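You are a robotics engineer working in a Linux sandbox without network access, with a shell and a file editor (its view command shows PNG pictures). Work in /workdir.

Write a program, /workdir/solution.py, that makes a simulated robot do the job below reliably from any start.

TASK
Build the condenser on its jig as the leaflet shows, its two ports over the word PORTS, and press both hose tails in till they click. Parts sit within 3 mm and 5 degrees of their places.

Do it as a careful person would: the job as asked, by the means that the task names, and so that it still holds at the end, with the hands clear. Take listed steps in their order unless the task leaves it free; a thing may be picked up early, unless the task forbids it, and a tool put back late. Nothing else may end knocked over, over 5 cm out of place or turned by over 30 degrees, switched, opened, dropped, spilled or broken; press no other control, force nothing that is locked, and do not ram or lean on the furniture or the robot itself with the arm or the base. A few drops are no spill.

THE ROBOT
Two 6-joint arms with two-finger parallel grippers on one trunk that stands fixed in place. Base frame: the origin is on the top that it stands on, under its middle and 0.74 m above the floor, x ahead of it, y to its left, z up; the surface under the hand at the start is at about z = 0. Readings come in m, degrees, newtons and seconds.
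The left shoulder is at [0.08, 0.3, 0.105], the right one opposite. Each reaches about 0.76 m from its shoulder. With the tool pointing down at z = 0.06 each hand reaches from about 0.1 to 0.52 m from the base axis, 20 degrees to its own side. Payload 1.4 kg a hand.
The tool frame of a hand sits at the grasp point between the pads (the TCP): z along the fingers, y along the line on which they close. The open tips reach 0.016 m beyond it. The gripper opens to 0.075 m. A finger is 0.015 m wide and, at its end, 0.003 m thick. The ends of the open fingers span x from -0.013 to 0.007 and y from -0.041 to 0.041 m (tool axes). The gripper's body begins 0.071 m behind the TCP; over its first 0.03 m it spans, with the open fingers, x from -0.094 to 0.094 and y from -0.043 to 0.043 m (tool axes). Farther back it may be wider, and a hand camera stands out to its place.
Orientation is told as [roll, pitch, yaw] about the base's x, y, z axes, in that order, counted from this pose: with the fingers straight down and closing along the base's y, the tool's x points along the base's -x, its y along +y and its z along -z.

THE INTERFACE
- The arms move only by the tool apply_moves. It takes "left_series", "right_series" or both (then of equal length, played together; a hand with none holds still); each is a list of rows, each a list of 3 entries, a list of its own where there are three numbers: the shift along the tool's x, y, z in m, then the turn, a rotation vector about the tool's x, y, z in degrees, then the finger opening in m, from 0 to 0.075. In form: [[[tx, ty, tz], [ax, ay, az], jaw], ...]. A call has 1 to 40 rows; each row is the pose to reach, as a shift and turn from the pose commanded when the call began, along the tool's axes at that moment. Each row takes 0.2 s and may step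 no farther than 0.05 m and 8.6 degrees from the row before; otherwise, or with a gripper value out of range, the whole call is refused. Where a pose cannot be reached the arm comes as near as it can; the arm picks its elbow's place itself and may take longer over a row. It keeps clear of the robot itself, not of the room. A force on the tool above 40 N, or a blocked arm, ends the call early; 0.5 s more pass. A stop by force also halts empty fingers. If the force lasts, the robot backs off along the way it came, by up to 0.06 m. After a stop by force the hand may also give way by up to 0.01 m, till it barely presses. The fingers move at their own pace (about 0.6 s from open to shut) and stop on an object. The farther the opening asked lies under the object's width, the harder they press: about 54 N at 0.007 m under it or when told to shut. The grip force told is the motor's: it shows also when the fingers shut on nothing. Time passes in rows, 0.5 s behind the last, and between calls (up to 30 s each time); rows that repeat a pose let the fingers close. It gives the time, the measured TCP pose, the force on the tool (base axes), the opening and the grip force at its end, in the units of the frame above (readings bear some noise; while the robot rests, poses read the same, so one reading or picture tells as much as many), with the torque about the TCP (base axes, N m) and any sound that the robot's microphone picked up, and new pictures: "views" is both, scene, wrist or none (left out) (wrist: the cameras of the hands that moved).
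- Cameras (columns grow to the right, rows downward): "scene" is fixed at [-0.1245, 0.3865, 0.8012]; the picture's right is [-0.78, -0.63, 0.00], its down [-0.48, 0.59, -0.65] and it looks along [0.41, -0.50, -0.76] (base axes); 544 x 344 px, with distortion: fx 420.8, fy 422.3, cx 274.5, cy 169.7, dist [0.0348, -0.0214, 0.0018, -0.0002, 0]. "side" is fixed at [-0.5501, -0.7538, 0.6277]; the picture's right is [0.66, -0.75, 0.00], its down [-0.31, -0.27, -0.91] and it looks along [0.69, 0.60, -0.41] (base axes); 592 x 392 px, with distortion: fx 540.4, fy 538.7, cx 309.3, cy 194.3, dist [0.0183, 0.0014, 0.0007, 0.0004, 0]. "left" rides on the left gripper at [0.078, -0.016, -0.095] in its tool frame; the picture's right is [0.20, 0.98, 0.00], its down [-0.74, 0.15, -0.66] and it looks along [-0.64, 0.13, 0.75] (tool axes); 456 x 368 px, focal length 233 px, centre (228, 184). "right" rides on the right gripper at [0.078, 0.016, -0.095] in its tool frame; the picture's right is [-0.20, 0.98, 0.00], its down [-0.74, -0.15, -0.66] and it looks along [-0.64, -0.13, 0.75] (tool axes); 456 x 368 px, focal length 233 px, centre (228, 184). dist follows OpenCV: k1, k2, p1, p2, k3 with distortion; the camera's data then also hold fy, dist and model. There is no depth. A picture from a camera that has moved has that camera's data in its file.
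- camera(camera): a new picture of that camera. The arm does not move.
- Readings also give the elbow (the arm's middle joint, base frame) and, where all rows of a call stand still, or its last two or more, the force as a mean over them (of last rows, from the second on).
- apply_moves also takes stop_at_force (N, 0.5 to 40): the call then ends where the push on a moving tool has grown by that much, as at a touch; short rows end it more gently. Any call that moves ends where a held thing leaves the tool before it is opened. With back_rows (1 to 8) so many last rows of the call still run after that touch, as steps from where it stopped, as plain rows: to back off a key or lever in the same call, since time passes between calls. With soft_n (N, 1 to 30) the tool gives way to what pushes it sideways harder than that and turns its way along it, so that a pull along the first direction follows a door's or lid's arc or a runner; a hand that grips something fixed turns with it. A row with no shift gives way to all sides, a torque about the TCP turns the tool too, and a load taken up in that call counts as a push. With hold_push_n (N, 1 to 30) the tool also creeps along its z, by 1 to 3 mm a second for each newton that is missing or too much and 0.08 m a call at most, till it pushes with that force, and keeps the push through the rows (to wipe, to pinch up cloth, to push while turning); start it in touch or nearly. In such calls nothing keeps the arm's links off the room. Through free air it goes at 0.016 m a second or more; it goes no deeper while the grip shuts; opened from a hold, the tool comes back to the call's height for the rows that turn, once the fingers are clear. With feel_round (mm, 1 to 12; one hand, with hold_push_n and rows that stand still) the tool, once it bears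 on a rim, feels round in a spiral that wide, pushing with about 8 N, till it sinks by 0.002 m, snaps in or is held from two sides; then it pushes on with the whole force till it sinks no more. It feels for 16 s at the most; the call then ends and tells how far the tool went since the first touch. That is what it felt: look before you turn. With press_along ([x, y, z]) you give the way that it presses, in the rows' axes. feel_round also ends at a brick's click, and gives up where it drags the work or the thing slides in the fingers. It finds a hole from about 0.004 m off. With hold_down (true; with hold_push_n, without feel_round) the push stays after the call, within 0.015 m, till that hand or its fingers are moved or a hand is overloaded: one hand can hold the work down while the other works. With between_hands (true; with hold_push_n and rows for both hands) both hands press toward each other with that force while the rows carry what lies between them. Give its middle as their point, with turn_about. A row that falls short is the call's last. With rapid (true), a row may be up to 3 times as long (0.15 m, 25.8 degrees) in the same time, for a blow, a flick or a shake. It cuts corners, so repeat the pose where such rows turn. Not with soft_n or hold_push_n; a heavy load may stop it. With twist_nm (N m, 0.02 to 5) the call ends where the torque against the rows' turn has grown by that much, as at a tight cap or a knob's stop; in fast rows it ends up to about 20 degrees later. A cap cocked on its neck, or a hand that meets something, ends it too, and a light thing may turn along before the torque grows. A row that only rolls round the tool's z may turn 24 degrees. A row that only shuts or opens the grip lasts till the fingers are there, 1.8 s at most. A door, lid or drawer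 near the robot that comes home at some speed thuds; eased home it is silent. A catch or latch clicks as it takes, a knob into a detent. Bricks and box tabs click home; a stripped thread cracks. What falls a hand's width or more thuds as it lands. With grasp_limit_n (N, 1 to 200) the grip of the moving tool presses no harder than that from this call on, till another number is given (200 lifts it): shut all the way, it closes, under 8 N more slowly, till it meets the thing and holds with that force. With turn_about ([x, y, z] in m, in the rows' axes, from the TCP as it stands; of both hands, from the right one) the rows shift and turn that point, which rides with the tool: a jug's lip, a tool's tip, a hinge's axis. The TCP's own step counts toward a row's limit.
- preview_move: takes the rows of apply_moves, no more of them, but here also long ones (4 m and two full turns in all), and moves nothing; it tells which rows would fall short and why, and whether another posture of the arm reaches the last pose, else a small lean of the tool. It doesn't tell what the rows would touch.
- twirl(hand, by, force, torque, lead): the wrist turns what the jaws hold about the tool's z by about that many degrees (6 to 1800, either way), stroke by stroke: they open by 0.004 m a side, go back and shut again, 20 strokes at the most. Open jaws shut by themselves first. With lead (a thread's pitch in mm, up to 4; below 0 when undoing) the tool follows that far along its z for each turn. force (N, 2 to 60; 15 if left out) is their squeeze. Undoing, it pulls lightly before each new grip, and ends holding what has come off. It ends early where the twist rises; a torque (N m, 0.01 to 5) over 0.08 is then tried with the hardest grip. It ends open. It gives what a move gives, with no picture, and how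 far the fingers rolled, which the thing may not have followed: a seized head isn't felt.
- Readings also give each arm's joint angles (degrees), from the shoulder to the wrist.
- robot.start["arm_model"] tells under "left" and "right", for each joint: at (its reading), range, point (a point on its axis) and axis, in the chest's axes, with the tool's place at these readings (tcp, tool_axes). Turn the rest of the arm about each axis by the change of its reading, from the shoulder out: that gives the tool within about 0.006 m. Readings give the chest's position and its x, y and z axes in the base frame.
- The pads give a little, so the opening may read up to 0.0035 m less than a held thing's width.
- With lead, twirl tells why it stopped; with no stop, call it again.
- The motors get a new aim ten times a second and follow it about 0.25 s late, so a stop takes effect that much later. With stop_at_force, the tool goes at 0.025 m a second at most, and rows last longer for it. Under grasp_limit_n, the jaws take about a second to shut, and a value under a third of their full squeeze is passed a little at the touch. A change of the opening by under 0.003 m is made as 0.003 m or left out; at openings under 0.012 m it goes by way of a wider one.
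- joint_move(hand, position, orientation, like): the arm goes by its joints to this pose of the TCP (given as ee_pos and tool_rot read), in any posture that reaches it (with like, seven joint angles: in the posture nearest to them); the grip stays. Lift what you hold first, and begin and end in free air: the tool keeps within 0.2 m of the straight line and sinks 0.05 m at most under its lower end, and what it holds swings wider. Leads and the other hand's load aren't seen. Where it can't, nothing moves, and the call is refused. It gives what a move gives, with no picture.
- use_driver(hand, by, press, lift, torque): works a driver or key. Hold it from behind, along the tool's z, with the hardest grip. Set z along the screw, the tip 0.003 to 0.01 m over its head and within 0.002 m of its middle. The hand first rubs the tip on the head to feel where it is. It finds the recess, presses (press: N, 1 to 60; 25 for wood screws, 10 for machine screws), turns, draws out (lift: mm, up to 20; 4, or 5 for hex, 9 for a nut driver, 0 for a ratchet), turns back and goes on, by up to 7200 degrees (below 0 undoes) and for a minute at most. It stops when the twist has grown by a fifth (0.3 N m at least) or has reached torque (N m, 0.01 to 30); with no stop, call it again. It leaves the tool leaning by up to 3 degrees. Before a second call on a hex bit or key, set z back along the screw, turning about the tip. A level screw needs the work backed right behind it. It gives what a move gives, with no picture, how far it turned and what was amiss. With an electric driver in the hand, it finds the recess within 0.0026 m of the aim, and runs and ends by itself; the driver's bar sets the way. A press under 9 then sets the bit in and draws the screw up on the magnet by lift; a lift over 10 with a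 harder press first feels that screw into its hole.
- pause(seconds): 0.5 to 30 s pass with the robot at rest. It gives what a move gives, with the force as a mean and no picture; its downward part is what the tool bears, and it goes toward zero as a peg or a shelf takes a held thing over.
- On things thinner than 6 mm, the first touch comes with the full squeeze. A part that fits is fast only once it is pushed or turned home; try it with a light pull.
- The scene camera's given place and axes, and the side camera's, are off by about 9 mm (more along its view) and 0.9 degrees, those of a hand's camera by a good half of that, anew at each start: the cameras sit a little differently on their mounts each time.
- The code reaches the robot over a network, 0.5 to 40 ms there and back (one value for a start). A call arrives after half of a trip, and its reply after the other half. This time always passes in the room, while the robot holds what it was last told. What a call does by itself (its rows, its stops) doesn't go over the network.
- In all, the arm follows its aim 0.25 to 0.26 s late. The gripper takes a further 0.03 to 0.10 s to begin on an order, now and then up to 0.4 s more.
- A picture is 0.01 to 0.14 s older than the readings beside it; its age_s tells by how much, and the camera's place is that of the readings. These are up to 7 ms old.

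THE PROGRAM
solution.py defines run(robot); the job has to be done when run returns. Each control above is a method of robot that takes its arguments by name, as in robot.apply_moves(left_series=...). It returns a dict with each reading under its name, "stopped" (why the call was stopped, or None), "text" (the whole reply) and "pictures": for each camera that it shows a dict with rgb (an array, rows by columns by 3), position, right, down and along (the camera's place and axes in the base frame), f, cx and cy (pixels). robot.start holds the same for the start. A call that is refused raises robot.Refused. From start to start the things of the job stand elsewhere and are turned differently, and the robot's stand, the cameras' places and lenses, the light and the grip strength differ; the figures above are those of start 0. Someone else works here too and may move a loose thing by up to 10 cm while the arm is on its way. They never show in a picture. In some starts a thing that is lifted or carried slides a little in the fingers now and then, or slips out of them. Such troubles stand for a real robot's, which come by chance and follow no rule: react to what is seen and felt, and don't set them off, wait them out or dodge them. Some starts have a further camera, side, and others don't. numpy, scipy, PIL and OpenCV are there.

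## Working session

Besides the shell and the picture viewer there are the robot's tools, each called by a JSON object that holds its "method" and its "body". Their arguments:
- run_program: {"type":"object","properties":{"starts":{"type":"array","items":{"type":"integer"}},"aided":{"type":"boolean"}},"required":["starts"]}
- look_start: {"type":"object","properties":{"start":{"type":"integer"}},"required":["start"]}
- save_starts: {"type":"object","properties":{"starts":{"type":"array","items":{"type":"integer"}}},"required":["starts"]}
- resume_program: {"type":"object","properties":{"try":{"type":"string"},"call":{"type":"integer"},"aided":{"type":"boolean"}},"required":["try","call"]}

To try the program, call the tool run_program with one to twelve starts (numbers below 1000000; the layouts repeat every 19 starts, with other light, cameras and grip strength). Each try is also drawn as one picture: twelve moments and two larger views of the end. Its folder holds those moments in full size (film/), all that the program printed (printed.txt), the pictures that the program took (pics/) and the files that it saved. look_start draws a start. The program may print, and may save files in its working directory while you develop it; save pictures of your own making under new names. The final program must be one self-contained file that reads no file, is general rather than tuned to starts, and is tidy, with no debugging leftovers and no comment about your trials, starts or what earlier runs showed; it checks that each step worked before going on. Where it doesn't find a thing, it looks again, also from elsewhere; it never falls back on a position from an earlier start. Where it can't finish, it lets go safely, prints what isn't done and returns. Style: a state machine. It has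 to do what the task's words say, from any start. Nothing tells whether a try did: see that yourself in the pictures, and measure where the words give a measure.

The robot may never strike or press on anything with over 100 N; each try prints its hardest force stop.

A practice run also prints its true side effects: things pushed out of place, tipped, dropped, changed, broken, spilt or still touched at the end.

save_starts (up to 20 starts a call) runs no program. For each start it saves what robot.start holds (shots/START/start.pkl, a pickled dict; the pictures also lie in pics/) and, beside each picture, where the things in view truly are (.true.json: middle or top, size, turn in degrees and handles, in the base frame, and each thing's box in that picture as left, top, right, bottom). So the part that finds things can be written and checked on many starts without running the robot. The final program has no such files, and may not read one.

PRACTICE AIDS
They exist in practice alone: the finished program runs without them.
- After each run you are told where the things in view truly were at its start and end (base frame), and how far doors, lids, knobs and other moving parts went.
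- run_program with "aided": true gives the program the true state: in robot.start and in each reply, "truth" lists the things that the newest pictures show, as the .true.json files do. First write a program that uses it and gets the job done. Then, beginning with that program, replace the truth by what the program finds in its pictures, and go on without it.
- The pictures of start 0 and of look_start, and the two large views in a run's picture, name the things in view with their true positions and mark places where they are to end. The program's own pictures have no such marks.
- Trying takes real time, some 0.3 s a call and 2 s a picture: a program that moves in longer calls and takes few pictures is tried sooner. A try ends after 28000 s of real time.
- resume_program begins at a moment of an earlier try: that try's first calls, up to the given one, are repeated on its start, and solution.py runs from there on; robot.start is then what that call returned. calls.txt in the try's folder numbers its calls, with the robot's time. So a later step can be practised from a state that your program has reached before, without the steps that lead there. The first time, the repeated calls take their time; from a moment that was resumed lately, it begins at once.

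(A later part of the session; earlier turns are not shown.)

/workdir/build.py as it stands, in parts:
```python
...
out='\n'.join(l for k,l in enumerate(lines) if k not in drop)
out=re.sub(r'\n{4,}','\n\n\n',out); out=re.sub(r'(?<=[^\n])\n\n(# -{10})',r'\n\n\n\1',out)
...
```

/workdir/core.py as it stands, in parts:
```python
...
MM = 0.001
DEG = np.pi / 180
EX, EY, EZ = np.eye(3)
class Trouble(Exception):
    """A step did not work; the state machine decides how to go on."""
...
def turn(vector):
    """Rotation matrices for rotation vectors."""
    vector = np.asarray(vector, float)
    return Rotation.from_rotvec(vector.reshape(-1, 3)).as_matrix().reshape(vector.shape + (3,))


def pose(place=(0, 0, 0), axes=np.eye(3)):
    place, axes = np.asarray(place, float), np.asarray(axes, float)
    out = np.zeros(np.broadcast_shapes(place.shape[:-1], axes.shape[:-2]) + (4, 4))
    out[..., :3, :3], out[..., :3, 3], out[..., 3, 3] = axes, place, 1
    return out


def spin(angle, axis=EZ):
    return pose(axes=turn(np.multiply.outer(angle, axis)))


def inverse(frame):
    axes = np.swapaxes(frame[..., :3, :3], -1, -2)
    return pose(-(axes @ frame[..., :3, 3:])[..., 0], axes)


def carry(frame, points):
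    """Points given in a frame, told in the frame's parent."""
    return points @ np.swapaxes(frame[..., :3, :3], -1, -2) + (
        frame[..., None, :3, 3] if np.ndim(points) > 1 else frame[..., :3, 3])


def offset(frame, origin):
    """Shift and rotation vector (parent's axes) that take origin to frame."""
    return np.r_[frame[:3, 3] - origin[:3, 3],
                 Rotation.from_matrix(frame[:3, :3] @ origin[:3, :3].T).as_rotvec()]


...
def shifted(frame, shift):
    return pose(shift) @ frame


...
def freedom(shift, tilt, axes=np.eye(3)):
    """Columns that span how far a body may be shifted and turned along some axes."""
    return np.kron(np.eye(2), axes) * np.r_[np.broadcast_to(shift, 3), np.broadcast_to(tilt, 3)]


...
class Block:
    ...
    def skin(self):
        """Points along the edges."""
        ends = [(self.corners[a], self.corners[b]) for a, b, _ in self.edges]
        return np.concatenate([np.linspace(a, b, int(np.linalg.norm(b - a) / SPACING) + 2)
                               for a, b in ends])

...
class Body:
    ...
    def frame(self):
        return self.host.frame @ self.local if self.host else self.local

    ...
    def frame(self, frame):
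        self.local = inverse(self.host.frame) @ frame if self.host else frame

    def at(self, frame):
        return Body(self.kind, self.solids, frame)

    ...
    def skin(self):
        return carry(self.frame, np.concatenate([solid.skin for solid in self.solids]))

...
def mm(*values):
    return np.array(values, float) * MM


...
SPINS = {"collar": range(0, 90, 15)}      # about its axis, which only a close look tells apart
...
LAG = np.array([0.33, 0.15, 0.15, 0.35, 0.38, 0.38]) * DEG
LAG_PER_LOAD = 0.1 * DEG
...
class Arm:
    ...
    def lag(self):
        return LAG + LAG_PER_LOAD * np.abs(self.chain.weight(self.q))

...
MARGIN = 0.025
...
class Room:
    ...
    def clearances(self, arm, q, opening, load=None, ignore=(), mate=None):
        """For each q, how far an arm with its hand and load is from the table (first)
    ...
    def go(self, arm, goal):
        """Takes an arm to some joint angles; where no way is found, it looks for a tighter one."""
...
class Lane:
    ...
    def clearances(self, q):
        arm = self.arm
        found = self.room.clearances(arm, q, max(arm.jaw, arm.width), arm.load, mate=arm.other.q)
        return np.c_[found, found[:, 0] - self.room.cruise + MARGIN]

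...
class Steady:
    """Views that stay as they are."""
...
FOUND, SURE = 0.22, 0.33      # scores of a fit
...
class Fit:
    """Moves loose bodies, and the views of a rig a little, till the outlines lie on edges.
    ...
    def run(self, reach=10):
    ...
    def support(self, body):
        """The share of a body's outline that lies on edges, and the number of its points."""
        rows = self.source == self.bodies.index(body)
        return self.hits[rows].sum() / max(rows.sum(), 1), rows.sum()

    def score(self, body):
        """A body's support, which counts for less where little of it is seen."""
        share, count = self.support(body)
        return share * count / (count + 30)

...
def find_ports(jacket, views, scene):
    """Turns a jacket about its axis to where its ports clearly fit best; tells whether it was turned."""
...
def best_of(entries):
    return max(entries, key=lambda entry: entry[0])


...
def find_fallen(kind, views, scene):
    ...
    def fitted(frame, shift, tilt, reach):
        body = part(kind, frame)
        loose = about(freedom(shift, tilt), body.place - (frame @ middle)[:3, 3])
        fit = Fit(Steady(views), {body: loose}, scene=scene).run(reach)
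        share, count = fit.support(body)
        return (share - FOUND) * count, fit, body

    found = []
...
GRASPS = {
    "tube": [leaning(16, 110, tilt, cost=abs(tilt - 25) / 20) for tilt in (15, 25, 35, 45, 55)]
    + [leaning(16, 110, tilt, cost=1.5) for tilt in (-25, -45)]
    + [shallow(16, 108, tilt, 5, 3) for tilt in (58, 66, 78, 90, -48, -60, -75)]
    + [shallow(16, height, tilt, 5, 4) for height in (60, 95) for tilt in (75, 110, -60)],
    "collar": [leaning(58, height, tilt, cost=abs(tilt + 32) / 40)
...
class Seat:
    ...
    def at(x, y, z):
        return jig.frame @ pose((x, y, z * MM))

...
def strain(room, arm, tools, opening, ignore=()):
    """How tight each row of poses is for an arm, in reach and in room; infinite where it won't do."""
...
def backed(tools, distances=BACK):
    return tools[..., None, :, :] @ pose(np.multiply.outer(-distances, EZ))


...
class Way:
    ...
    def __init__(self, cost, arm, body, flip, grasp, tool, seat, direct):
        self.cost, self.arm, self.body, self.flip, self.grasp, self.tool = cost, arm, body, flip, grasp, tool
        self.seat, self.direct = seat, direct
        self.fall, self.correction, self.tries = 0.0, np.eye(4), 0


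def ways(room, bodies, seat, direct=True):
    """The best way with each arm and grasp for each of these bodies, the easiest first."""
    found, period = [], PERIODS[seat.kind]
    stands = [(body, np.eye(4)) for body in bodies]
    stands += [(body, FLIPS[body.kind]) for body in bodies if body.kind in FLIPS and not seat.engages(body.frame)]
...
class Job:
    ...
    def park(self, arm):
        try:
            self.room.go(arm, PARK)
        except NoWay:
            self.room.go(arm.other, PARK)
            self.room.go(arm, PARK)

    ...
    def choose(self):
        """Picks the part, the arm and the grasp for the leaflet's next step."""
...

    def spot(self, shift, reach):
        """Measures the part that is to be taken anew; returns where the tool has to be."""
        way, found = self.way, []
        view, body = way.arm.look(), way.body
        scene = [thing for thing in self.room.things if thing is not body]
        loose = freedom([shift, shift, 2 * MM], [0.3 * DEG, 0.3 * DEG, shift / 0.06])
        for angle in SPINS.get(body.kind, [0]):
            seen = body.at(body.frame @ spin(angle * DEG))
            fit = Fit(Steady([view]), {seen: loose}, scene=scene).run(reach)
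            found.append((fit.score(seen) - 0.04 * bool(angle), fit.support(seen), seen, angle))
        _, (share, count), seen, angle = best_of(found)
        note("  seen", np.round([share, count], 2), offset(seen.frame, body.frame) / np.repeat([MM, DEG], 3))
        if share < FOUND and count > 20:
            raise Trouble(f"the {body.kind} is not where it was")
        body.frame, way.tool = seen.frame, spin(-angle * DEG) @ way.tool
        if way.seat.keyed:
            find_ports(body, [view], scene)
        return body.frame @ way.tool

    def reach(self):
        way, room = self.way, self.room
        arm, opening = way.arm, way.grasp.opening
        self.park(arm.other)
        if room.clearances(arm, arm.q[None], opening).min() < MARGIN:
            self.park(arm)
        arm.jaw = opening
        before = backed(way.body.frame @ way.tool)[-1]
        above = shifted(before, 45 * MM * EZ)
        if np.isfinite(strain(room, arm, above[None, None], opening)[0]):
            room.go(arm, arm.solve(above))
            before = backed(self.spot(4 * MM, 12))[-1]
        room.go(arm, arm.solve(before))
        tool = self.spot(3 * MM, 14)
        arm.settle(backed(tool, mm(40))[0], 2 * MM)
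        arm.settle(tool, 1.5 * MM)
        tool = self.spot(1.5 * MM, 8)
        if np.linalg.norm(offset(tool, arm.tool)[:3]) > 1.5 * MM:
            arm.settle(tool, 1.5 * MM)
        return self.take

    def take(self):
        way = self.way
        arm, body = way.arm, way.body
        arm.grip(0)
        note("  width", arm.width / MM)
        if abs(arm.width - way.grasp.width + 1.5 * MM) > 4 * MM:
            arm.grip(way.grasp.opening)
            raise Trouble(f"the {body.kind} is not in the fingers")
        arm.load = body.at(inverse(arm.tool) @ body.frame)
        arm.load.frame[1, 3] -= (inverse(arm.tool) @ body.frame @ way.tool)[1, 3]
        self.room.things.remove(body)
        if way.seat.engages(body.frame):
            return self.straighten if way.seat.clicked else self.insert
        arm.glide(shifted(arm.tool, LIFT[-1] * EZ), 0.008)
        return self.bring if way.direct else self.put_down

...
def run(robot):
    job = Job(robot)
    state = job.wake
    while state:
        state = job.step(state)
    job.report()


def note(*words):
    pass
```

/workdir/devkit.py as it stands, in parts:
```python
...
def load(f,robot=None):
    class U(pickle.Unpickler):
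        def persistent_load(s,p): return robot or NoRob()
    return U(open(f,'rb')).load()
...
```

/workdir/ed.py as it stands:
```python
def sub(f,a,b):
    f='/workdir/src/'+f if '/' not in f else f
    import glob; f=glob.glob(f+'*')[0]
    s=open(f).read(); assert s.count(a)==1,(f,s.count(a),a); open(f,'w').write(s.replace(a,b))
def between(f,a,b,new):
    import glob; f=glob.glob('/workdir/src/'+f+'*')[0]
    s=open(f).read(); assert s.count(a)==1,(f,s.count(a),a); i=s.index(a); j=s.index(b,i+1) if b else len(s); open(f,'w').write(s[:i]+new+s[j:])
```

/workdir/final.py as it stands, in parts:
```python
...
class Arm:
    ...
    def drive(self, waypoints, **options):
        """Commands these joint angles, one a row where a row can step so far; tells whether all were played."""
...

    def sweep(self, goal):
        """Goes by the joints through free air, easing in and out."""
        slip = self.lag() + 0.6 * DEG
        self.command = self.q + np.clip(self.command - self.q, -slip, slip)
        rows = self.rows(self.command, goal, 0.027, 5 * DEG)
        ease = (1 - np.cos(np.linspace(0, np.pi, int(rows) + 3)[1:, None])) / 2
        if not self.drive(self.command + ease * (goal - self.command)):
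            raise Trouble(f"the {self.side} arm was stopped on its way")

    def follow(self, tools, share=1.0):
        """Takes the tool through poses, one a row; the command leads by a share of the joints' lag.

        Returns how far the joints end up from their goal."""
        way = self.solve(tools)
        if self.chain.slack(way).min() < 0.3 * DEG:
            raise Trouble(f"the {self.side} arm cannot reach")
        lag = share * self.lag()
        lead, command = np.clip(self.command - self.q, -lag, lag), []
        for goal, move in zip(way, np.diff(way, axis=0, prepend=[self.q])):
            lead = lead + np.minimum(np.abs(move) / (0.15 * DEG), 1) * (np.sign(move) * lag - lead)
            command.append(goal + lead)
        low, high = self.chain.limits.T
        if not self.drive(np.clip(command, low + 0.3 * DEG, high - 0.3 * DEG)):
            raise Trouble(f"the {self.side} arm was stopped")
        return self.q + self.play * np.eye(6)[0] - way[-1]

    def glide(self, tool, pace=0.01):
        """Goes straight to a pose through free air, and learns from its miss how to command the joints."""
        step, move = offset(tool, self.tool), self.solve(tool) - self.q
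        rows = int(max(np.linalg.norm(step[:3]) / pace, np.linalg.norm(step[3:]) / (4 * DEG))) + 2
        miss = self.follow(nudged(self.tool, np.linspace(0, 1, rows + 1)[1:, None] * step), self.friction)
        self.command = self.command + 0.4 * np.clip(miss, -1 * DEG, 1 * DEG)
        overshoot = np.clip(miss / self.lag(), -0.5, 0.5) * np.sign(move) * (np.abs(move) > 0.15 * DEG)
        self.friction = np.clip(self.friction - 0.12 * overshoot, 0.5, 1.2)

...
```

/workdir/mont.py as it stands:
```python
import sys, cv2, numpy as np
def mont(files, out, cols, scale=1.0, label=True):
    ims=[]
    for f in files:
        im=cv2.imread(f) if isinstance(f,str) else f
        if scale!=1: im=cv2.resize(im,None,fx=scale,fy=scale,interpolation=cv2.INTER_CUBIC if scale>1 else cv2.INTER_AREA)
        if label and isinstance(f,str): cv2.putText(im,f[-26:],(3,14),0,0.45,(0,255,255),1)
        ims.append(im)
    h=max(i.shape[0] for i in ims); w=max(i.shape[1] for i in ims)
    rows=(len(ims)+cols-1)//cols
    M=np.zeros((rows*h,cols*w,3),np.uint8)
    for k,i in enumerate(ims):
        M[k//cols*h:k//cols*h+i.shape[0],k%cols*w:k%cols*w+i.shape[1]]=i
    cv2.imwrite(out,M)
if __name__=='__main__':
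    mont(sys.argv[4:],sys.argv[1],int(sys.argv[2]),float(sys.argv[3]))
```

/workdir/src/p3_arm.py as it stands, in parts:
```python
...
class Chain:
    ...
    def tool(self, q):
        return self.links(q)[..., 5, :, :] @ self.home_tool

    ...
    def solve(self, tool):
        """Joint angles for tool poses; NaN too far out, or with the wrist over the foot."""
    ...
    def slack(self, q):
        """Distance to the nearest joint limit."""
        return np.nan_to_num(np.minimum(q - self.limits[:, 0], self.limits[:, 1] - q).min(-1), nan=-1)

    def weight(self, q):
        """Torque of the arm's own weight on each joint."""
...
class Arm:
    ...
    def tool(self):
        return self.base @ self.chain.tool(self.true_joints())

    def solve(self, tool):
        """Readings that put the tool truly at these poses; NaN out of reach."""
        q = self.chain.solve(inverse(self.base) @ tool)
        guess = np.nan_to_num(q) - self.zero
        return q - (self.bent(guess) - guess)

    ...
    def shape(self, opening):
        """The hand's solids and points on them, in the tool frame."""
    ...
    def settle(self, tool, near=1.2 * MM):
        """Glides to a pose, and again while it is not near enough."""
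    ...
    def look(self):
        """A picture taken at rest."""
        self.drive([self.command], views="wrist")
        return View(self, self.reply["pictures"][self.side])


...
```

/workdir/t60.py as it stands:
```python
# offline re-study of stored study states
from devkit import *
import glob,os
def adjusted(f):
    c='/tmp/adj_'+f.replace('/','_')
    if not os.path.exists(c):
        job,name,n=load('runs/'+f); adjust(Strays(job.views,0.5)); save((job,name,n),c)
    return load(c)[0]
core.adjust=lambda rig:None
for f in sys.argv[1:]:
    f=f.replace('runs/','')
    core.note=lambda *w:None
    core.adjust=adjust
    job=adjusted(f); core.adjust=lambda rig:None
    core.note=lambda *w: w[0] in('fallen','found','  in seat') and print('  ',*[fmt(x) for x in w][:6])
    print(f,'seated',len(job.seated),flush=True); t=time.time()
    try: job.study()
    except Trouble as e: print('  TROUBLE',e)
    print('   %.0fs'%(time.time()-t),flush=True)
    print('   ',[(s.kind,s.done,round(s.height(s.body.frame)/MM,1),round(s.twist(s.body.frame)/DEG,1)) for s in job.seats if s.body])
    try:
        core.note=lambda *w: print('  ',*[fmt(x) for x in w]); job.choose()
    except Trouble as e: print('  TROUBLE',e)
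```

```bash
cd /workdir && python3 - <<'E'
from ed import *
between('p9','    def spot(self, shift, reach):','    def take(self):','''    def spot(self, shift, reach):
        """Measures the part that is to be taken anew; returns the view of it."""
        way, found = self.way, []
        view, body = way.arm.look(), way.body
        scene = [thing for thing in self.room.things if thing is not body]
        guesses = [(0, 0.2 * DEG if body.kind in SPINS else shift / 0.06, 0)]
        for angle, twist, doubt in guesses + [(angle, 3 * DEG, 0.04) for angle in SPINS.get(body.kind, ())]:
            seen = body.at(body.frame @ spin(angle * DEG))
            loose = freedom([shift, shift, 2 * MM], [0.3 * DEG, 0.3 * DEG, twist if abs(seen.frame[2, 2]) > 0.7 else shift / 0.06])
            fit = Fit(Steady([view]), {seen: loose}, scene=scene).run(reach)
            found.append((fit.score(seen) - doubt, fit.support(seen), seen, angle))
        _, (share, count), seen, angle = best_of(found)
        note("  seen", np.round([share, count], 2), offset(seen.frame, body.frame) / np.repeat([MM, DEG], 3))
        if share < FOUND and count > 20:
            raise Trouble(f"the {body.kind} is not where it was")
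        body.frame, way.tool = seen.frame, spin(-angle * DEG) @ way.tool
        return view

    def reach(self):
        """Brings the open fingers round the part, and measures it at each stop on the way."""
        way, room = self.way, self.room
        arm, opening = way.arm, way.grasp.opening
        self.park(arm.other)
        if room.clearances(arm, arm.q[None], opening).min() < MARGIN:
            self.park(arm)
        arm.jaw = opening
        for height, shift, reach in ((45 * MM, 4 * MM, 12), (0, 3 * MM, 14)):
            stop = shifted(backed(way.goal)[-1], height * EZ)
            if height == 0 or np.isfinite(strain(room, arm, stop[None, None], opening)[0]):
                room.go(arm, arm.solve(stop))
                view = self.spot(shift, reach)
                if way.seat.keyed and self.setbacks["picks"] < 5 and find_ports(way.body, [view], room.things):
                    return self.choose
        arm.settle(backed(way.goal, mm(40))[0], 2 * MM)
        arm.settle(way.goal, 1.5 * MM)
        self.spot(1.5 * MM, 8)
        if np.linalg.norm(offset(way.goal, arm.tool)[:3]) > 1.5 * MM:
            arm.settle(way.goal, 1.5 * MM)
        return self.take

''')
sub('p9','''        guesses = [(0, 0.2 * DEG if body.kind in SPINS else shift / 0.06, 0)]
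        for angle, twist, doubt in guesses + [(angle, 3 * DEG, 0.04) for angle in SPINS.get(body.kind, ())]:
            seen = body.at(body.frame @ spin(angle * DEG))
            loose = freedom([shift, shift, 2 * MM], [0.3 * DEG, 0.3 * DEG, twist if abs(seen.frame[2, 2]) > 0.7 else shift / 0.06])
''','''        guesses = [(angle, shift / 0.06, 0.04) for angle in SPINS.get(body.kind, [0])]
        if body.kind in SPINS:      # most likely, it is still turned as it was
            guesses.append((0, 0.2 * DEG if abs(body.frame[2, 2]) > 0.9 else shift / 0.06, 0))
        for angle, swivel, doubt in guesses:
            seen = body.at(body.frame @ spin(angle * DEG))
            loose = freedom([shift, shift, 2 * MM], [0.3 * DEG, 0.3 * DEG, swivel])
''')
sub('p9','(inverse(arm.tool) @ body.frame @ way.tool)[1, 3]','(inverse(arm.tool) @ way.goal)[1, 3]')
sub('p8','''        self.fall, self.correction, self.tries = 0.0, np.eye(4), 0
''','''        self.fall, self.correction, self.tries = 0.0, np.eye(4), 0

    @property
    def goal(self):
        """Where the tool takes the body."""
        return self.body.frame @ self.tool
''')
sub('p7','''        return (share - FOUND) * count, fit, body
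''','''        sunk = body.skin()[:, 2].min() < -5 * MM
        return -np.inf if sunk else (share - FOUND) * count, fit, body
''')
E
python3 build.py; python3 t60.py 036_start78/st/0368_study.pkl | grep -v "('tube" | cut -c1-250
cat > t75.py <<'E'
from devkit import *
job,name,n=load('runs/'+sys.argv[1]); seat=job.next_seat; room=job.room
body=job.loose(seat.kind)[0]; print(body.place,body.frame[:3,2])
names=['table','armtable','outreach','lens','hand-own','arm-own','footR','footL','walls','pole0','pole1']+[t.kind for t in room.things]
res=[]
for arm in job.arms:
  for g in GRASPS[seat.kind]:
    tools=body.frame@g.tools
    for k,t in enumerate(tools):
        if carry(t,arm.shape(g.opening)[1])[:,2].min()<2*MM: continue
        q=arm.solve(backed(t)); sl=arm.chain.slack(q).min()
        if not sl>-0.3: continue
        c=room.clearances(arm,q,g.opening).min(0)
        res.append((min(c.min()/MM,sl/DEG),arm.side,round(g.tools[0][2,3]/MM),round(float(np.degrees(np.arctan2(g.tools[0][0,2],-g.tools[0][2,2])))),k,round(sl/DEG,1),names[c.argmin()],round(c.min()/MM,1),np.round(q[0]/DEG)))
for r in sorted(res,key=lambda r:-r[0])[:8]: print(*r[1:])
E
ls runs/036_start69/st | tail -5; python3 t75.py 036_start69/st/$(ls runs/036_start69/st | grep choose | tail -1)
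```

```text
unused in move {'step'}
036_start78/st/0368_study.pkl seated 5
     in seat ((0.48 1) (0.43 1) (0.43 1) (0.09 11) (0.02 33))
     in seat ((0 -2) (-0.04 8) (-0.04 8) (-0.04 15) (-0.04 23) (-0.04 26) (-0.04 37) (-0.04 40))
   fallen jacket ((0.58 [452.01 -219.76 27.04] [-1 0.06 0] -0.41) (0.58 [452.01 -219.77 27.04] [-1 0.06 0] -0.41) (0.58 [452.01 -219.77 27.04] [-1 0.06 0] -0.41))
   found ((board 0.66) (cone 0.62) (collar 0.44) (tail 0.45) (tail 0.41) (jacket 0.62))
   75s
   the jacket right (53 -50) 3 False
1139_study.pkl
1139_survey.pkl
1195_choose.pkl
1195_finish.pkl
1195_study.pkl
[ 0.02 -0.18  0.01] [ 0.91 -0.4   0.  ]
right 12 90 18 22.1 footR -14.5 [ 91. -21. 147.  53.  89.  24.]
right 12 90 19 23.2 footR -14.5 [ 96. -33. 151.  51.  95.  30.]
right 12 -65 0 16.4 footR -15.0 [ 86. -41. 155.  55.  66. -69.]
right 7 -90 0 21.3 footR -15.2 [115. -23. 147.  53.  90. -41.]
right 12 90 17 19.6 footR -15.4 [ 87. -10. 141.  56.  86.  20.]
right 25 -90 0 19.6 footR -15.6 [110. -27. 150.  55.  90. -46.]
right 9 -78 0 20.9 footR -15.7 [104. -34. 152.  53.  80. -52.]
right 25 90 18 13.2 footR -15.9 [ 71. -38. 155.  62.  90.  95.]
```

```bash
cd /workdir && cat > t76.py <<'E'
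import pickle,numpy as np,sys
d,n,side=sys.argv[1],int(sys.argv[2]),sys.argv[3]
c=pickle.load(open(f'runs/{d}/calls.pkl','rb'))
for k in range(n-6,n):
    name,a,r=c[k]
    if side+'_series' in a: print(k+1,len(a[side+'_series']),np.round(np.array(a[side+'_series'][-1][0])*1000),np.round(a[side+'_series'][-1][1],1),r[side+'_joint angles'],r[side+'_ee_pos'],r[side+'_force'],r['stopped'], 'reach' in r['text'])
E
for s in 71 72 78; do grep -B9 -A1 'held back' runs/036_start$s/log.txt | cut -c1-130; done
```

```text
  fall 0
  route 1 2
  grip 0.38 [0.23 -0.02 -0.12 -0.29 1.18 -1.32] 
  held [0.44 642] (0.43 0.16 0.14 0.1 0.1 0.49 0.28 0.49 0.37) [-0.29 0.25 0.31 -1.42 1.18 -1.01] 
  miss [1.4 8.77 36.82 2.03 0.93 -0.39]
    settle 0 12.9
    settle 1 14.14
    settle 2 16.37
    settle 3 15.35
** trouble: the left hand is held back
> recover 681 2502
  grip 0.67 [0.1 0.88 0.35 -0.55 -0.11 0.36] 
  put down [0.19 0.15 0] [0 0 1] 0.51 0.01
  route 1 2
  ports 0.6 0.6 -0.38 (0.6 0.6 0.58 0.16 0.15 0.1 0.07 0.05)
  grip 0.68 [-0.21 0.11 -0.22 0.13 0.32 0.04] 
    settle 0 19.31
    settle 1 15
    settle 2 12.34
    settle 3 10.9
** trouble: the right hand is held back
> recover 448 1663
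  grip 0.48 [0.36 0.12 -0.03 0.31 0.36 -0.46] 
  put down [0.32 0.06 0.03] [-0.97 -0.26 0] 1.55 0
  route 1 2
  ports 0.31 0.31 -0.19 (0.31 0.1 0.08 0.05 0.03 0.02 0.01 0.01)
  grip 0.47 [0.11 -0.07 0.15 -0.12 0.09 0.12] 
    settle 0 16.34
    settle 1 19.7
    settle 2 19.3
    settle 3 18.6
** trouble: the right hand is held back
> recover 454 1785
```

```bash
cd /workdir && python3 t76.py 036_start71 681 left; python3 t76.py 036_start72 448 right;  python3 t76.py 036_start78 454 right; python3 - <<'E'
from devkit import *
for f in ['036_start71/st/0681_recover','036_start72/st/0448_recover','036_start78/st/0454_recover']:
    job,name,n=load(f'runs/{f}.pkl'); a=job.way.arm
    c=job.room.clearances(a,a.q[None],a.width,a.load,mate=a.other.q)[0]
    names=['table','armtable','outreach','lens','hand-own','arm-own','mate','footR','footL','walls','pole0','pole1']+[t.kind for t in job.room.things]
    print(f,core.GRASP_NAME(job.way),[(names[k],round(c[k]/MM)) for k in np.argsort(c)[:3]],'cmd-q',np.round((a.command-a.q)/DEG,1),'lag',np.round(a.lag()/DEG,2),np.round(a.friction,2))
E
```

```text
676 1 [0. 0. 0.] [0. 0. 0.] [71.8, 44.7, 0.0, 38.5, 86.5, 122.7, -97.6] [0.3303, -0.1183, 0.1945] [1.1, -2.0, -0.9] None False
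678 3 [ 3. -6.  9.] [ 2.  -1.6  0.3] [70.8, 44.8, 0.0, 37.4, 86.9, 122.1, -98.4] [0.3373, -0.1153, 0.1976] [0.3, -1.6, -0.5] None False
679 3 [-2.  2. -5.] [-0.8  1.  -0.7] [71.2, 45.0, 0.0, 37.0, 87.0, 122.3, -97.9] [0.3347, -0.1169, 0.199] [-0.5, -1.1, -0.7] None False
680 3 [ 3. -2.  0.] [ 0.1  0.1 -0.4] [71.1, 44.9, 0.0, 36.6, 87.0, 122.4, -97.5] [0.3362, -0.1165, 0.2012] [-0.3, -1.3, -0.5] None False
681 3 [-1.  0. -1.] [-0.1  0.   1. ] [71.2, 44.9, 0.0, 36.9, 87.0, 122.6, -97.9] [0.3353, -0.1163, 0.2005] [0.2, -1.5, 0.4] None False
443 21 [-129.  417.   59.] [-70.7 -44.7  12.8] [53.7, 16.7, 0.0, 125.0, -46.4, 32.1, -4.5] [0.2173, 0.1497, 0.1443] [0.7, 0.3, -2.9] None False
444 1 [0. 0. 0.] [0. 0. 0.] [53.7, 16.7, 0.0, 125.0, -46.4, 32.1, -4.5] [0.2172, 0.1497, 0.1442] [0.3, -0.5, -1.8] None False
445 5 [45.  3.  1.] [0.1 0.6 1.2] [54.1, 23.3, 0.0, 128.2, -55.5, 32.2, -4.0] [0.2139, 0.149, 0.1002] [0.8, -0.2, -0.3] None False
446 3 [-14.   4.   1.] [-0.2 -1.1 -1.3] [54.2, 22.8, 0.0, 128.5, -55.9, 31.7, -3.6] [0.2108, 0.1483, 0.1032] [1.8, 0.5, -2.8] None False
447 3 [0. 3. 1.] [-0.1 -0.1  0.3] [54.7, 22.6, 0.0, 128.9, -56.1, 32.0, -3.3] [0.2067, 0.1482, 0.1028] [0.2, 0.5, -3.1] None False
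448 3 [1. 3. 1.] [-0.  -0.   0.4] [55.1, 22.5, 0.0, 129.6, -57.0, 32.4, -3.0] [0.2033, 0.1481, 0.1024] [-0.4, 0.0, -2.4] None False
449 26 [ 484. -207. -196.] [  7.4  81.9 -47.6] [61.9, 13.2, 0.0, 99.8, 34.9, 106.5, 42.8] [0.2794, 0.0711, 0.0995] [-0.2, -0.3, -3.3] None False
450 1 [0. 0. 0.] [0. 0. 0.] [61.9, 13.2, 0.0, 99.8, 34.9, 106.5, 42.8] [0.2794, 0.0711, 0.0995] [0.6, -0.3, -2.3] None False
451 7 [27. -7. 36.] [ 0.3  1.1 -0.1] [62.0, 16.2, 0.0, 105.6, 27.4, 106.1, 42.8] [0.2772, 0.0709, 0.056] [0.1, 0.9, -2.0] None False
452 3 [ -8.   3. -10.] [-1.5 -1.4  1.1] [62.0, 15.8, 0.0, 105.5, 27.3, 106.0, 43.4] [0.2773, 0.0727, 0.0594] [0.8, 1.7, -2.5] None False
453 3 [ 0.  0. -1.] [-0.3 -0.1  0.1] [62.0, 15.2, 0.0, 106.4, 26.6, 105.8, 43.5] [0.2765, 0.0719, 0.0599] [0.1, 1.4, -2.8] None False
454 3 [ 1. -0.  1.] [-0.1  0.   0.1] [62.0, 15.1, 0.0, 106.7, 26.2, 105.7, 43.5] [0.2758, 0.0719, 0.0593] [0.6, 0.4, -2.4] None False
036_start71/st/0681_recover (22, -33) [('tube', 23), ('tube', 23), ('tube', 23)] cmd-q [ 0.  -1.7  4.3 -0.7  0.4 -0.4] lag [0.33 1.13 0.62 0.4  0.42 0.38] [1.17 1.2  1.08 1.2  1.15 1.08]
036_start72/st/0448_recover (99, 90) [('table', 5), ('footL', 36), ('collar', 74)] cmd-q [ 0.5 -0.8  1.2 -5.7  0.6  3.4] lag [0.33 0.87 0.6  0.49 0.38 0.38] [1.2  0.97 1.17 1.05 1.2  1.  ]
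036_start78/st/0454_recover (53, -60) [('table', 21), ('jig', 49), ('board', 49)] cmd-q [-0.1 -0.9  3.1 -0.9 -0.5  0.5] lag [0.33 0.87 0.69 0.45 0.39 0.38] [1.2  1.04 1.04 1.05 1.2  1.11]
```

```bash
cd /workdir && cat > t77.py <<'E'
from devkit import *
import pickle
np.set_printoptions(precision=2,suppress=True,linewidth=200)
ALL=[]
for d in sys.argv[1:]:
    job,name,n=load(sorted(glob.glob(f'runs/{d}/st/*choose.pkl'))[0])
    c=pickle.load(open(f'runs/{d}/calls.pkl','rb'))
    for arm in job.arms:
        ch=arm.chain; side=arm.side; cmd=ch.home.copy(); q0=ch.home.copy(); rec=[]
        for name,a,r in c:
            if side+'_series' not in a: continue
            row=a[side+'_series'][-1]
            T=ch.tool(cmd)@pose(row[0],turn(np.array(row[1])*DEG))
            ax=Rotation.from_euler('xyz',r[side+'_tool_rot'],degrees=True).as_matrix()
            q=ch.solve(pose(r[side+'_ee_pos'],ax@np.diag([-1.,1,-1])))
            new=ch.solve(T)
            if r['stopped'] or 'out of reach' in r['text'] or not np.isfinite(new).all(): break
            dq=q-q0; lag=LAG+LAG_PER_LOAD*np.abs(ch.weight(q))
            if 7<len(a[side+'_series'])<40 and np.abs(dq).max()>10*DEG: rec.append(np.r_[dq,new-q,lag,np.linalg.norm(offset(T,ch.tool(q))[:3])])
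            cmd,q0=new,q
        rec=np.array(rec); ALL.append(rec); out=[]
        for j in range(6):
            m=np.abs(rec[:,j])>3*DEG; s=np.sign(rec[m,j]); e=rec[m,6+j]; L=rec[m,12+j]
            g=np.median(s*e/L); res=e-g*s*L
            out.append('%.2f %+.2f±%.2f'%(g,np.median(res)/DEG,res.std()/DEG))
        print(d[-2:],side[0],len(rec),' | '.join(out),'max off %.0f'%(rec[:,18].max()/MM))
E
python3 t77.py 036_start{67,70,71,72,73,74} 035_start{56,60}
```

```text
67 r 73 0.98 -0.01±0.31 | 0.84 -0.12±0.26 | 0.86 -0.26±0.46 | 1.10 +0.18±0.54 | 1.16 -0.00±0.31 | 0.92 -0.01±0.28 max off 19
67 l 79 0.72 +0.04±0.31 | 0.74 -0.12±0.23 | 0.80 +0.14±0.37 | 1.13 -0.22±0.42 | 1.27 +0.00±0.29 | 0.84 -0.01±0.25 max off 9
70 r 20 0.53 +0.03±0.22 | 0.86 -0.01±0.22 | 0.94 -0.35±0.39 | 0.84 +0.06±0.30 | 1.32 +0.00±0.15 | 1.04 +0.01±0.24 max off 7
70 l 102 0.76 -0.04±0.19 | 0.83 -0.14±0.25 | 0.87 +0.05±0.28 | 1.06 -0.12±0.30 | 1.18 -0.01±0.23 | 1.01 +0.00±0.29 max off 23
71 r 79 0.70 +0.22±0.34 | 0.82 -0.08±0.27 | 0.76 -0.11±0.51 | 1.07 -0.05±0.42 | 1.34 -0.04±0.30 | 0.78 +0.12±0.28 max off 12
71 l 79 0.68 +0.01±0.25 | 0.82 -0.13±0.23 | 0.72 -0.11±0.33 | 0.99 -0.05±0.30 | 1.20 -0.02±0.46 | 0.93 -0.03±0.39 max off 27
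72 r 26 0.62 -0.09±0.17 | 0.85 +0.05±0.23 | 0.61 -0.18±0.37 | 0.57 -0.06±0.21 | 1.27 -0.06±0.31 | 1.21 -0.06±0.22 max off 10
72 l 62 0.93 -0.12±0.27 | 0.77 -0.00±0.31 | 0.78 -0.30±0.72 | 1.27 +0.16±0.39 | 1.02 +0.02±0.20 | 0.83 +0.19±0.36 max off 16
73 r 77 0.65 -0.15±0.21 | 0.95 -0.15±0.30 | 0.83 -0.06±0.34 | 0.93 -0.08±0.35 | 1.34 -0.05±0.26 | 1.08 -0.08±0.24 max off 15
73 l 76 0.70 +0.13±0.18 | 0.82 -0.05±0.23 | 0.82 -0.16±0.32 | 0.86 -0.01±0.26 | 1.21 +0.04±0.24 | 0.99 +0.17±0.22 max off 11
74 r 81 0.41 +0.32±0.44 | 0.74 -0.04±0.38 | 0.93 -0.04±0.46 | 1.20 -0.08±0.35 | 1.35 +0.08±0.34 | 1.01 +0.35±0.45 max off 11
74 l 86 0.84 +0.13±0.26 | 0.79 +0.05±0.26 | 0.81 -0.05±0.40 | 1.02 -0.19±0.32 | 1.23 +0.01±0.22 | 0.94 +0.17±0.25 max off 12
56 r 50 0.74 -0.01±0.17 | 0.72 -0.12±0.20 | 0.75 -0.02±0.33 | 1.15 -0.06±0.33 | 1.09 +0.03±0.23 | 1.24 +0.00±0.16 max off 9
56 l 45 0.75 -0.01±0.20 | 0.72 +0.01±0.27 | 0.66 -0.03±0.39 | 0.88 -0.07±0.55 | 1.43 -0.02±0.29 | 0.87 +0.02±0.29 max off 14
60 r 34 0.67 +0.00±0.20 | 0.94 -0.00±0.27 | 0.73 -0.11±0.48 | 1.13 +0.03±0.34 | 1.14 +0.00±0.22 | 0.94 +0.02±0.20 max off 6
60 l 63 0.93 +0.02±0.12 | 0.82 -0.01±0.13 | 0.72 -0.10±0.20 | 1.09 -0.00±0.29 | 1.09 -0.02±0.16 | 0.96 +0.00±0.19 max off 11
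```

```bash
cd /workdir && python3 - <<'E'
from ed import *
between('p3','    def sweep(self, goal):','    def follow(self','''    def relax(self, move):
        """In free air, each joint's command lies within its lag, and ahead of it after a move."""
        lag = self.friction * self.lag()
        low, high = np.where(move > 3 * DEG, lag, -lag), np.where(move < -3 * DEG, -lag, lag)
        self.command = self.q + np.clip(self.command - self.q, low - 0.25 * DEG, high + 0.25 * DEG)

    def sweep(self, goal):
        """Goes by the joints through free air, easing in and out."""
        self.relax(np.zeros(6))
        move, rows = goal - self.command, self.rows(self.command, goal, 0.027, 5 * DEG)
        ease = (1 - np.cos(np.linspace(0, np.pi, int(rows) + 3)[1:, None])) / 2
        if not self.drive(self.command + ease * move):
            raise Trouble(f"the {self.side} arm was stopped on its way")
        self.relax(move)

''')
sub('p3','0.12 * overshoot, 0.5, 1.2)','0.12 * overshoot, 0.5, 1.35)')
E
python3 build.py; sed -n '/def lag/,/def settle/p' final.py; grep -B7 -A2 -E 'cannot reach|no free way|stopped on its way' runs/036_start76/log.txt | cut -c1-150
```

```text
unused in move {'step'}
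    def lag(self):
        return LAG + LAG_PER_LOAD * np.abs(self.chain.weight(self.q))

    def relax(self, move):
        """In free air, each joint's command lies within its lag, and ahead of it after a move."""
        lag = self.friction * self.lag()
        low, high = np.where(move > 3 * DEG, lag, -lag), np.where(move < -3 * DEG, -lag, lag)
        self.command = self.q + np.clip(self.command - self.q, low - 0.25 * DEG, high + 0.25 * DEG)

    def sweep(self, goal):
        """Goes by the joints through free air, easing in and out."""
        self.relax(np.zeros(6))
        move, rows = goal - self.command, self.rows(self.command, goal, 0.027, 5 * DEG)
        ease = (1 - np.cos(np.linspace(0, np.pi, int(rows) + 3)[1:, None])) / 2
        if not self.drive(self.command + ease * move):
            raise Trouble(f"the {self.side} arm was stopped on its way")
        self.relax(move)

    def follow(self, tools, share=1.0):
        """Takes the tool through poses, one a row; the command leads by a share of the joints' lag.

        Returns how far the joints end up from their goal."""
        way = self.solve(tools)
        if self.chain.slack(way).min() < 0.3 * DEG:
            raise Trouble(f"the {self.side} arm cannot reach")
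        lag = share * self.lag()
        lead, command = np.clip(self.command - self.q, -lag, lag), []
        for goal, move in zip(way, np.diff(way, axis=0, prepend=[self.q])):
            lead = lead + np.minimum(np.abs(move) / (0.15 * DEG), 1) * (np.sign(move) * lag - lead)
            command.append(goal + lead)
        low, high = self.chain.limits.T
        if not self.drive(np.clip(command, low + 0.3 * DEG, high - 0.3 * DEG)):
            raise Trouble(f"the {self.side} arm was stopped")
        return self.q + self.play * np.eye(6)[0] - way[-1]

    def glide(self, tool, pace=0.01):
        """Goes straight to a pose through free air, and learns from its miss how to command the joints."""
        step, move = offset(tool, self.tool), self.solve(tool) - self.q
        rows = int(max(np.linalg.norm(step[:3]) / pace, np.linalg.norm(step[3:]) / (4 * DEG))) + 2
        miss = self.follow(nudged(self.tool, np.linspace(0, 1, rows + 1)[1:, None] * step), self.friction)
        self.command = self.command + 0.4 * np.clip(miss, -1 * DEG, 1 * DEG)
        overshoot = np.clip(miss / self.lag(), -0.5, 0.5) * np.sign(move) * (np.abs(move) > 0.15 * DEG)
        self.friction = np.clip(self.friction - 0.12 * overshoot, 0.5, 1.35)

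    def settle(self, tool, near=1.2 * MM):
  push 9 [-8.8 -0.3 -1] [-2.89 -1.75 -4.16 4.06 -2.88 0] False
  push 12 [-12.7 0.9 -0.5] [-3.28 -1.25 -4.99 3.84 -3.42 0] False
  push 15 [-15.7 -0.3 -0.3] [-3.48 -1.44 -5.96 3.79 -3.23 0] False
  push 18 [-17.6 -0.3 -0.6] [-3.79 -1.21 -6.72 3.77 -3.19 0] False
  push 21 [-22.2 -0.1 -2.9] [-4.04 -1.09 -8.55 3.48 -3.02 0] True
> straighten 495 1786
  aside 1.13 [-0.84 -0.07 0.74 -0.68 3.14 1.1] ([0.44 279] [0.57 98])
** trouble: the left arm cannot reach
> recover 497 1792
> release 497 1792
--
  in seat ((0.42 0))
  seated 0.42 [0.33 0.41 0.38 1.96 0.25 0.02]
> choose 503 1818
> choose 503 1818
the upper hose tail right (1 -120) 1.9 False
> reach 503 1820
  route 1 1
** trouble: the left arm has no free way
> recover 504 1852
  withdraw [-0.71 -0.71 0] 0 58
  withdraw [-0.71 -0.71 0] 0 9.72
> survey 504 1852
  route 0.5 3
!! drive 505 stopped in row 6 (left hand): the held thing left the tool; the commanded pose is now the measured one time_s: 1084.1 left_ee_pos: [0.203
** trouble: the left arm was stopped on its way
> recover 505 1872
  withdraw [-0.71 -0.71 0] 0 73
```

```bash
cd /workdir && grep -B8 -A1 -E 'not seen in its seat' runs/036_start77/log.txt | cut -c1-170; grep -B6 'left arm was stopped' runs/036_start77/log.txt | cut -c1-130; python3 - <<'E'
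import pickle
c=pickle.load(open('runs/036_start77/calls.pkl','rb'))
print([l for l in c[600][2]['text'].split('\n') if 'reach' in l or 'joint angles' in l or 'ee_pos' in l])
E
awk '/^the cone/,0' runs/036_start70/log.txt | grep -E '^the|\*\*|stir|put down|MOVED|^> (insert|release|bring)' | cut -c1-110 | head -50
```

```text
  stir 21.23 1 -> [-0.64 0.97 20.68 -0.15 0.05 0.18] [1.7 -0.7 -0.8]
  stir 11 1 -> [0.26 0.08 6.64 -0.45 -0.28 0.14] [0 -0.1 -0.9]
> release 291 930
  withdraw [0.22 0.44 0.87] 96 25
> verify 293 935
  route 1 2
  in seat ((0.13 0) (0.07 0) (0.05 14))
  seated 0.13 [-0.15 -0.17 0 -0.41 -0.63 0]
** trouble: the lower collar is not seen in its seat
> recover 297 945
    settle 1 7.06
    settle 2 5.52
  seen [0.63 106] [0.02 0.92 0.05 -0.02 0 0.83]
> take 599 1988
  width 20.5
!! drive 601 None time_s: 1281.2 left_ee_pos: [0.2171, -0.3173, 0.0588] left_tool_rot: [-3.6, -42.7, -65.4] left_force: [-0.6, 2.5
** trouble: the left arm was stopped
['left_ee_pos: [0.2171, -0.3173, 0.0588]', 'left_joint angles: [76.2, 64.3, 0.0, 29.0, 44.0, 93.8, 7.9]', 'left hand out of reach, approached as far as the arm can: row 7 (row 7: the arm would meet the other arm; short by 0.007 m and 0.0 degrees)', 'right_ee_pos: [0.3782, -0.3016, 0.2364]', 'right_joint angles: [-0.7, -2.7, 0.0, 83.4, 70.1, 89.3, 0.2]']
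the cone right (64 30) 0.4 True
> bring 619 1984
** trouble: the cone has slipped out of the fingers
the cone right (11 90) 9.6 True
> bring 686 2224
> insert 691 2243
  stir 7 0.98 -> [-0.89 0.84 10.9 -0.47 0.82 0] [-0.3 -0.2 2.2]
  stir 7 2.47 -> [-0.82 -0.11 11.31 -0.5 1.03 0] [-1.3 -1.7 0.8]
  stir 7 2.47 -> [0.11 0.48 11.55 -0.25 1 0] [-1.7 -0.5 2]
  stir 7 3.46 -> [-0.9 -0.48 11.72 -0.65 1.63 0] [-0.9 -2.3 2.1]
  stir 7 4.45 -> [0.23 -0.11 11.46 -0.4 1.13 0] [-0.6 -0.9 2.9]
** trouble: the cone does not go in
> bring 747 2541
> insert 751 2548
  stir 7 0.98 -> [-0.48 -0.08 11.19 -0.31 0.78 0] [0.2 -1.1 2.2]
  stir 7 2.47 -> [-0.46 -0.32 11.46 -0.29 1.01 0] [-1.1 -1.2 2.5]
  stir 7 2.47 -> [-0.25 -0.27 11.21 -0.41 1.16 0] [-0.9 0.4 1.7]
  stir 7 3.46 -> [0.05 -0.26 11.59 -0.16 1.08 0] [-1.8 -0.9 0.6]
  stir 7 4.45 -> [0 0.04 11.69 -0.39 0.95 0] [0.5 0.6 2]
** trouble: the cone does not go in
  put down [0.11 -0.04 0.03] [0.74 0.67 0] 1.25 0
the cone left (60 85) 3.4 True
> bring 870 2994
> insert 875 3013
  stir 7 0.98 -> [-1.06 0.28 4.55 -0.04 -0.22 0] [-0.2 0.7 0.1]
  stir -1 1 -> [-1.05 -0.05 0.11 -0.04 0.04 0] [0.3 0.3 0.7]
> release 889 3055
```

```bash
cd /workdir && ls && wc -l src/*.py && python3 build.py && wc -l final.py
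```

```text
__pycache__
ba.py
build.py
chk.py
core.py
dev.py
dev_run.py
devkit.py
dims.py
e1.py
e2.py
e3.py
e4.py
ed.py
final.py
final_035.py
fitm.py
kin.py
lay.py
lays
mont.py
opt_survey.py
ov.sh
pics
plot.py
runs
sfm.py
shots
solution.py
src
src_028
src_029
src_031
src_033
src_034
src_035
src_036
start0
t1.py
t10.py
t11.py
t12.py
t13.py
t14.py
t15.py
t16.py
t17.py
t18.py
t19.py
t2.py
t20.py
t21.py
t22.py
t23.py
t24.py
t25.py
t26.py
t3.py
t30.py
t31.py
t32.py
t33.py
t34.py
t35.py
t36.py
t37.py
t4.py
t40.py
t41.py
t42.py
t43.py
t44.py
t45.py
t46.py
t47.py
t48.py
t5.py
t50.py
t51.py
t52.py
t53.py
t54.py
t55.py
t56.py
t57.py
t58.py
t59.py
t6.py
t60.py
t61.py
t62.py
t63.py
t64.py
t65.py
t66.py
t67.py
t68.py
t69.py
t7.py
t70.py
t71.py
t72.py
t73.py
t74.py
t75.py
t76.py
t77.py
t8.py
t9.py
v
   121 src/p0_head.py
   186 src/p1_solids.py
    70 src/p2_parts.py
   305 src/p3_arm.py
   199 src/p4_room.py
   280 src/p5_view.py
   255 src/p6_fit.py
   234 src/p7_find.py
   254 src/p8_plan.py
   583 src/p9_job.py
  2487 total
unused in move {'step'}
2459 final.py
```

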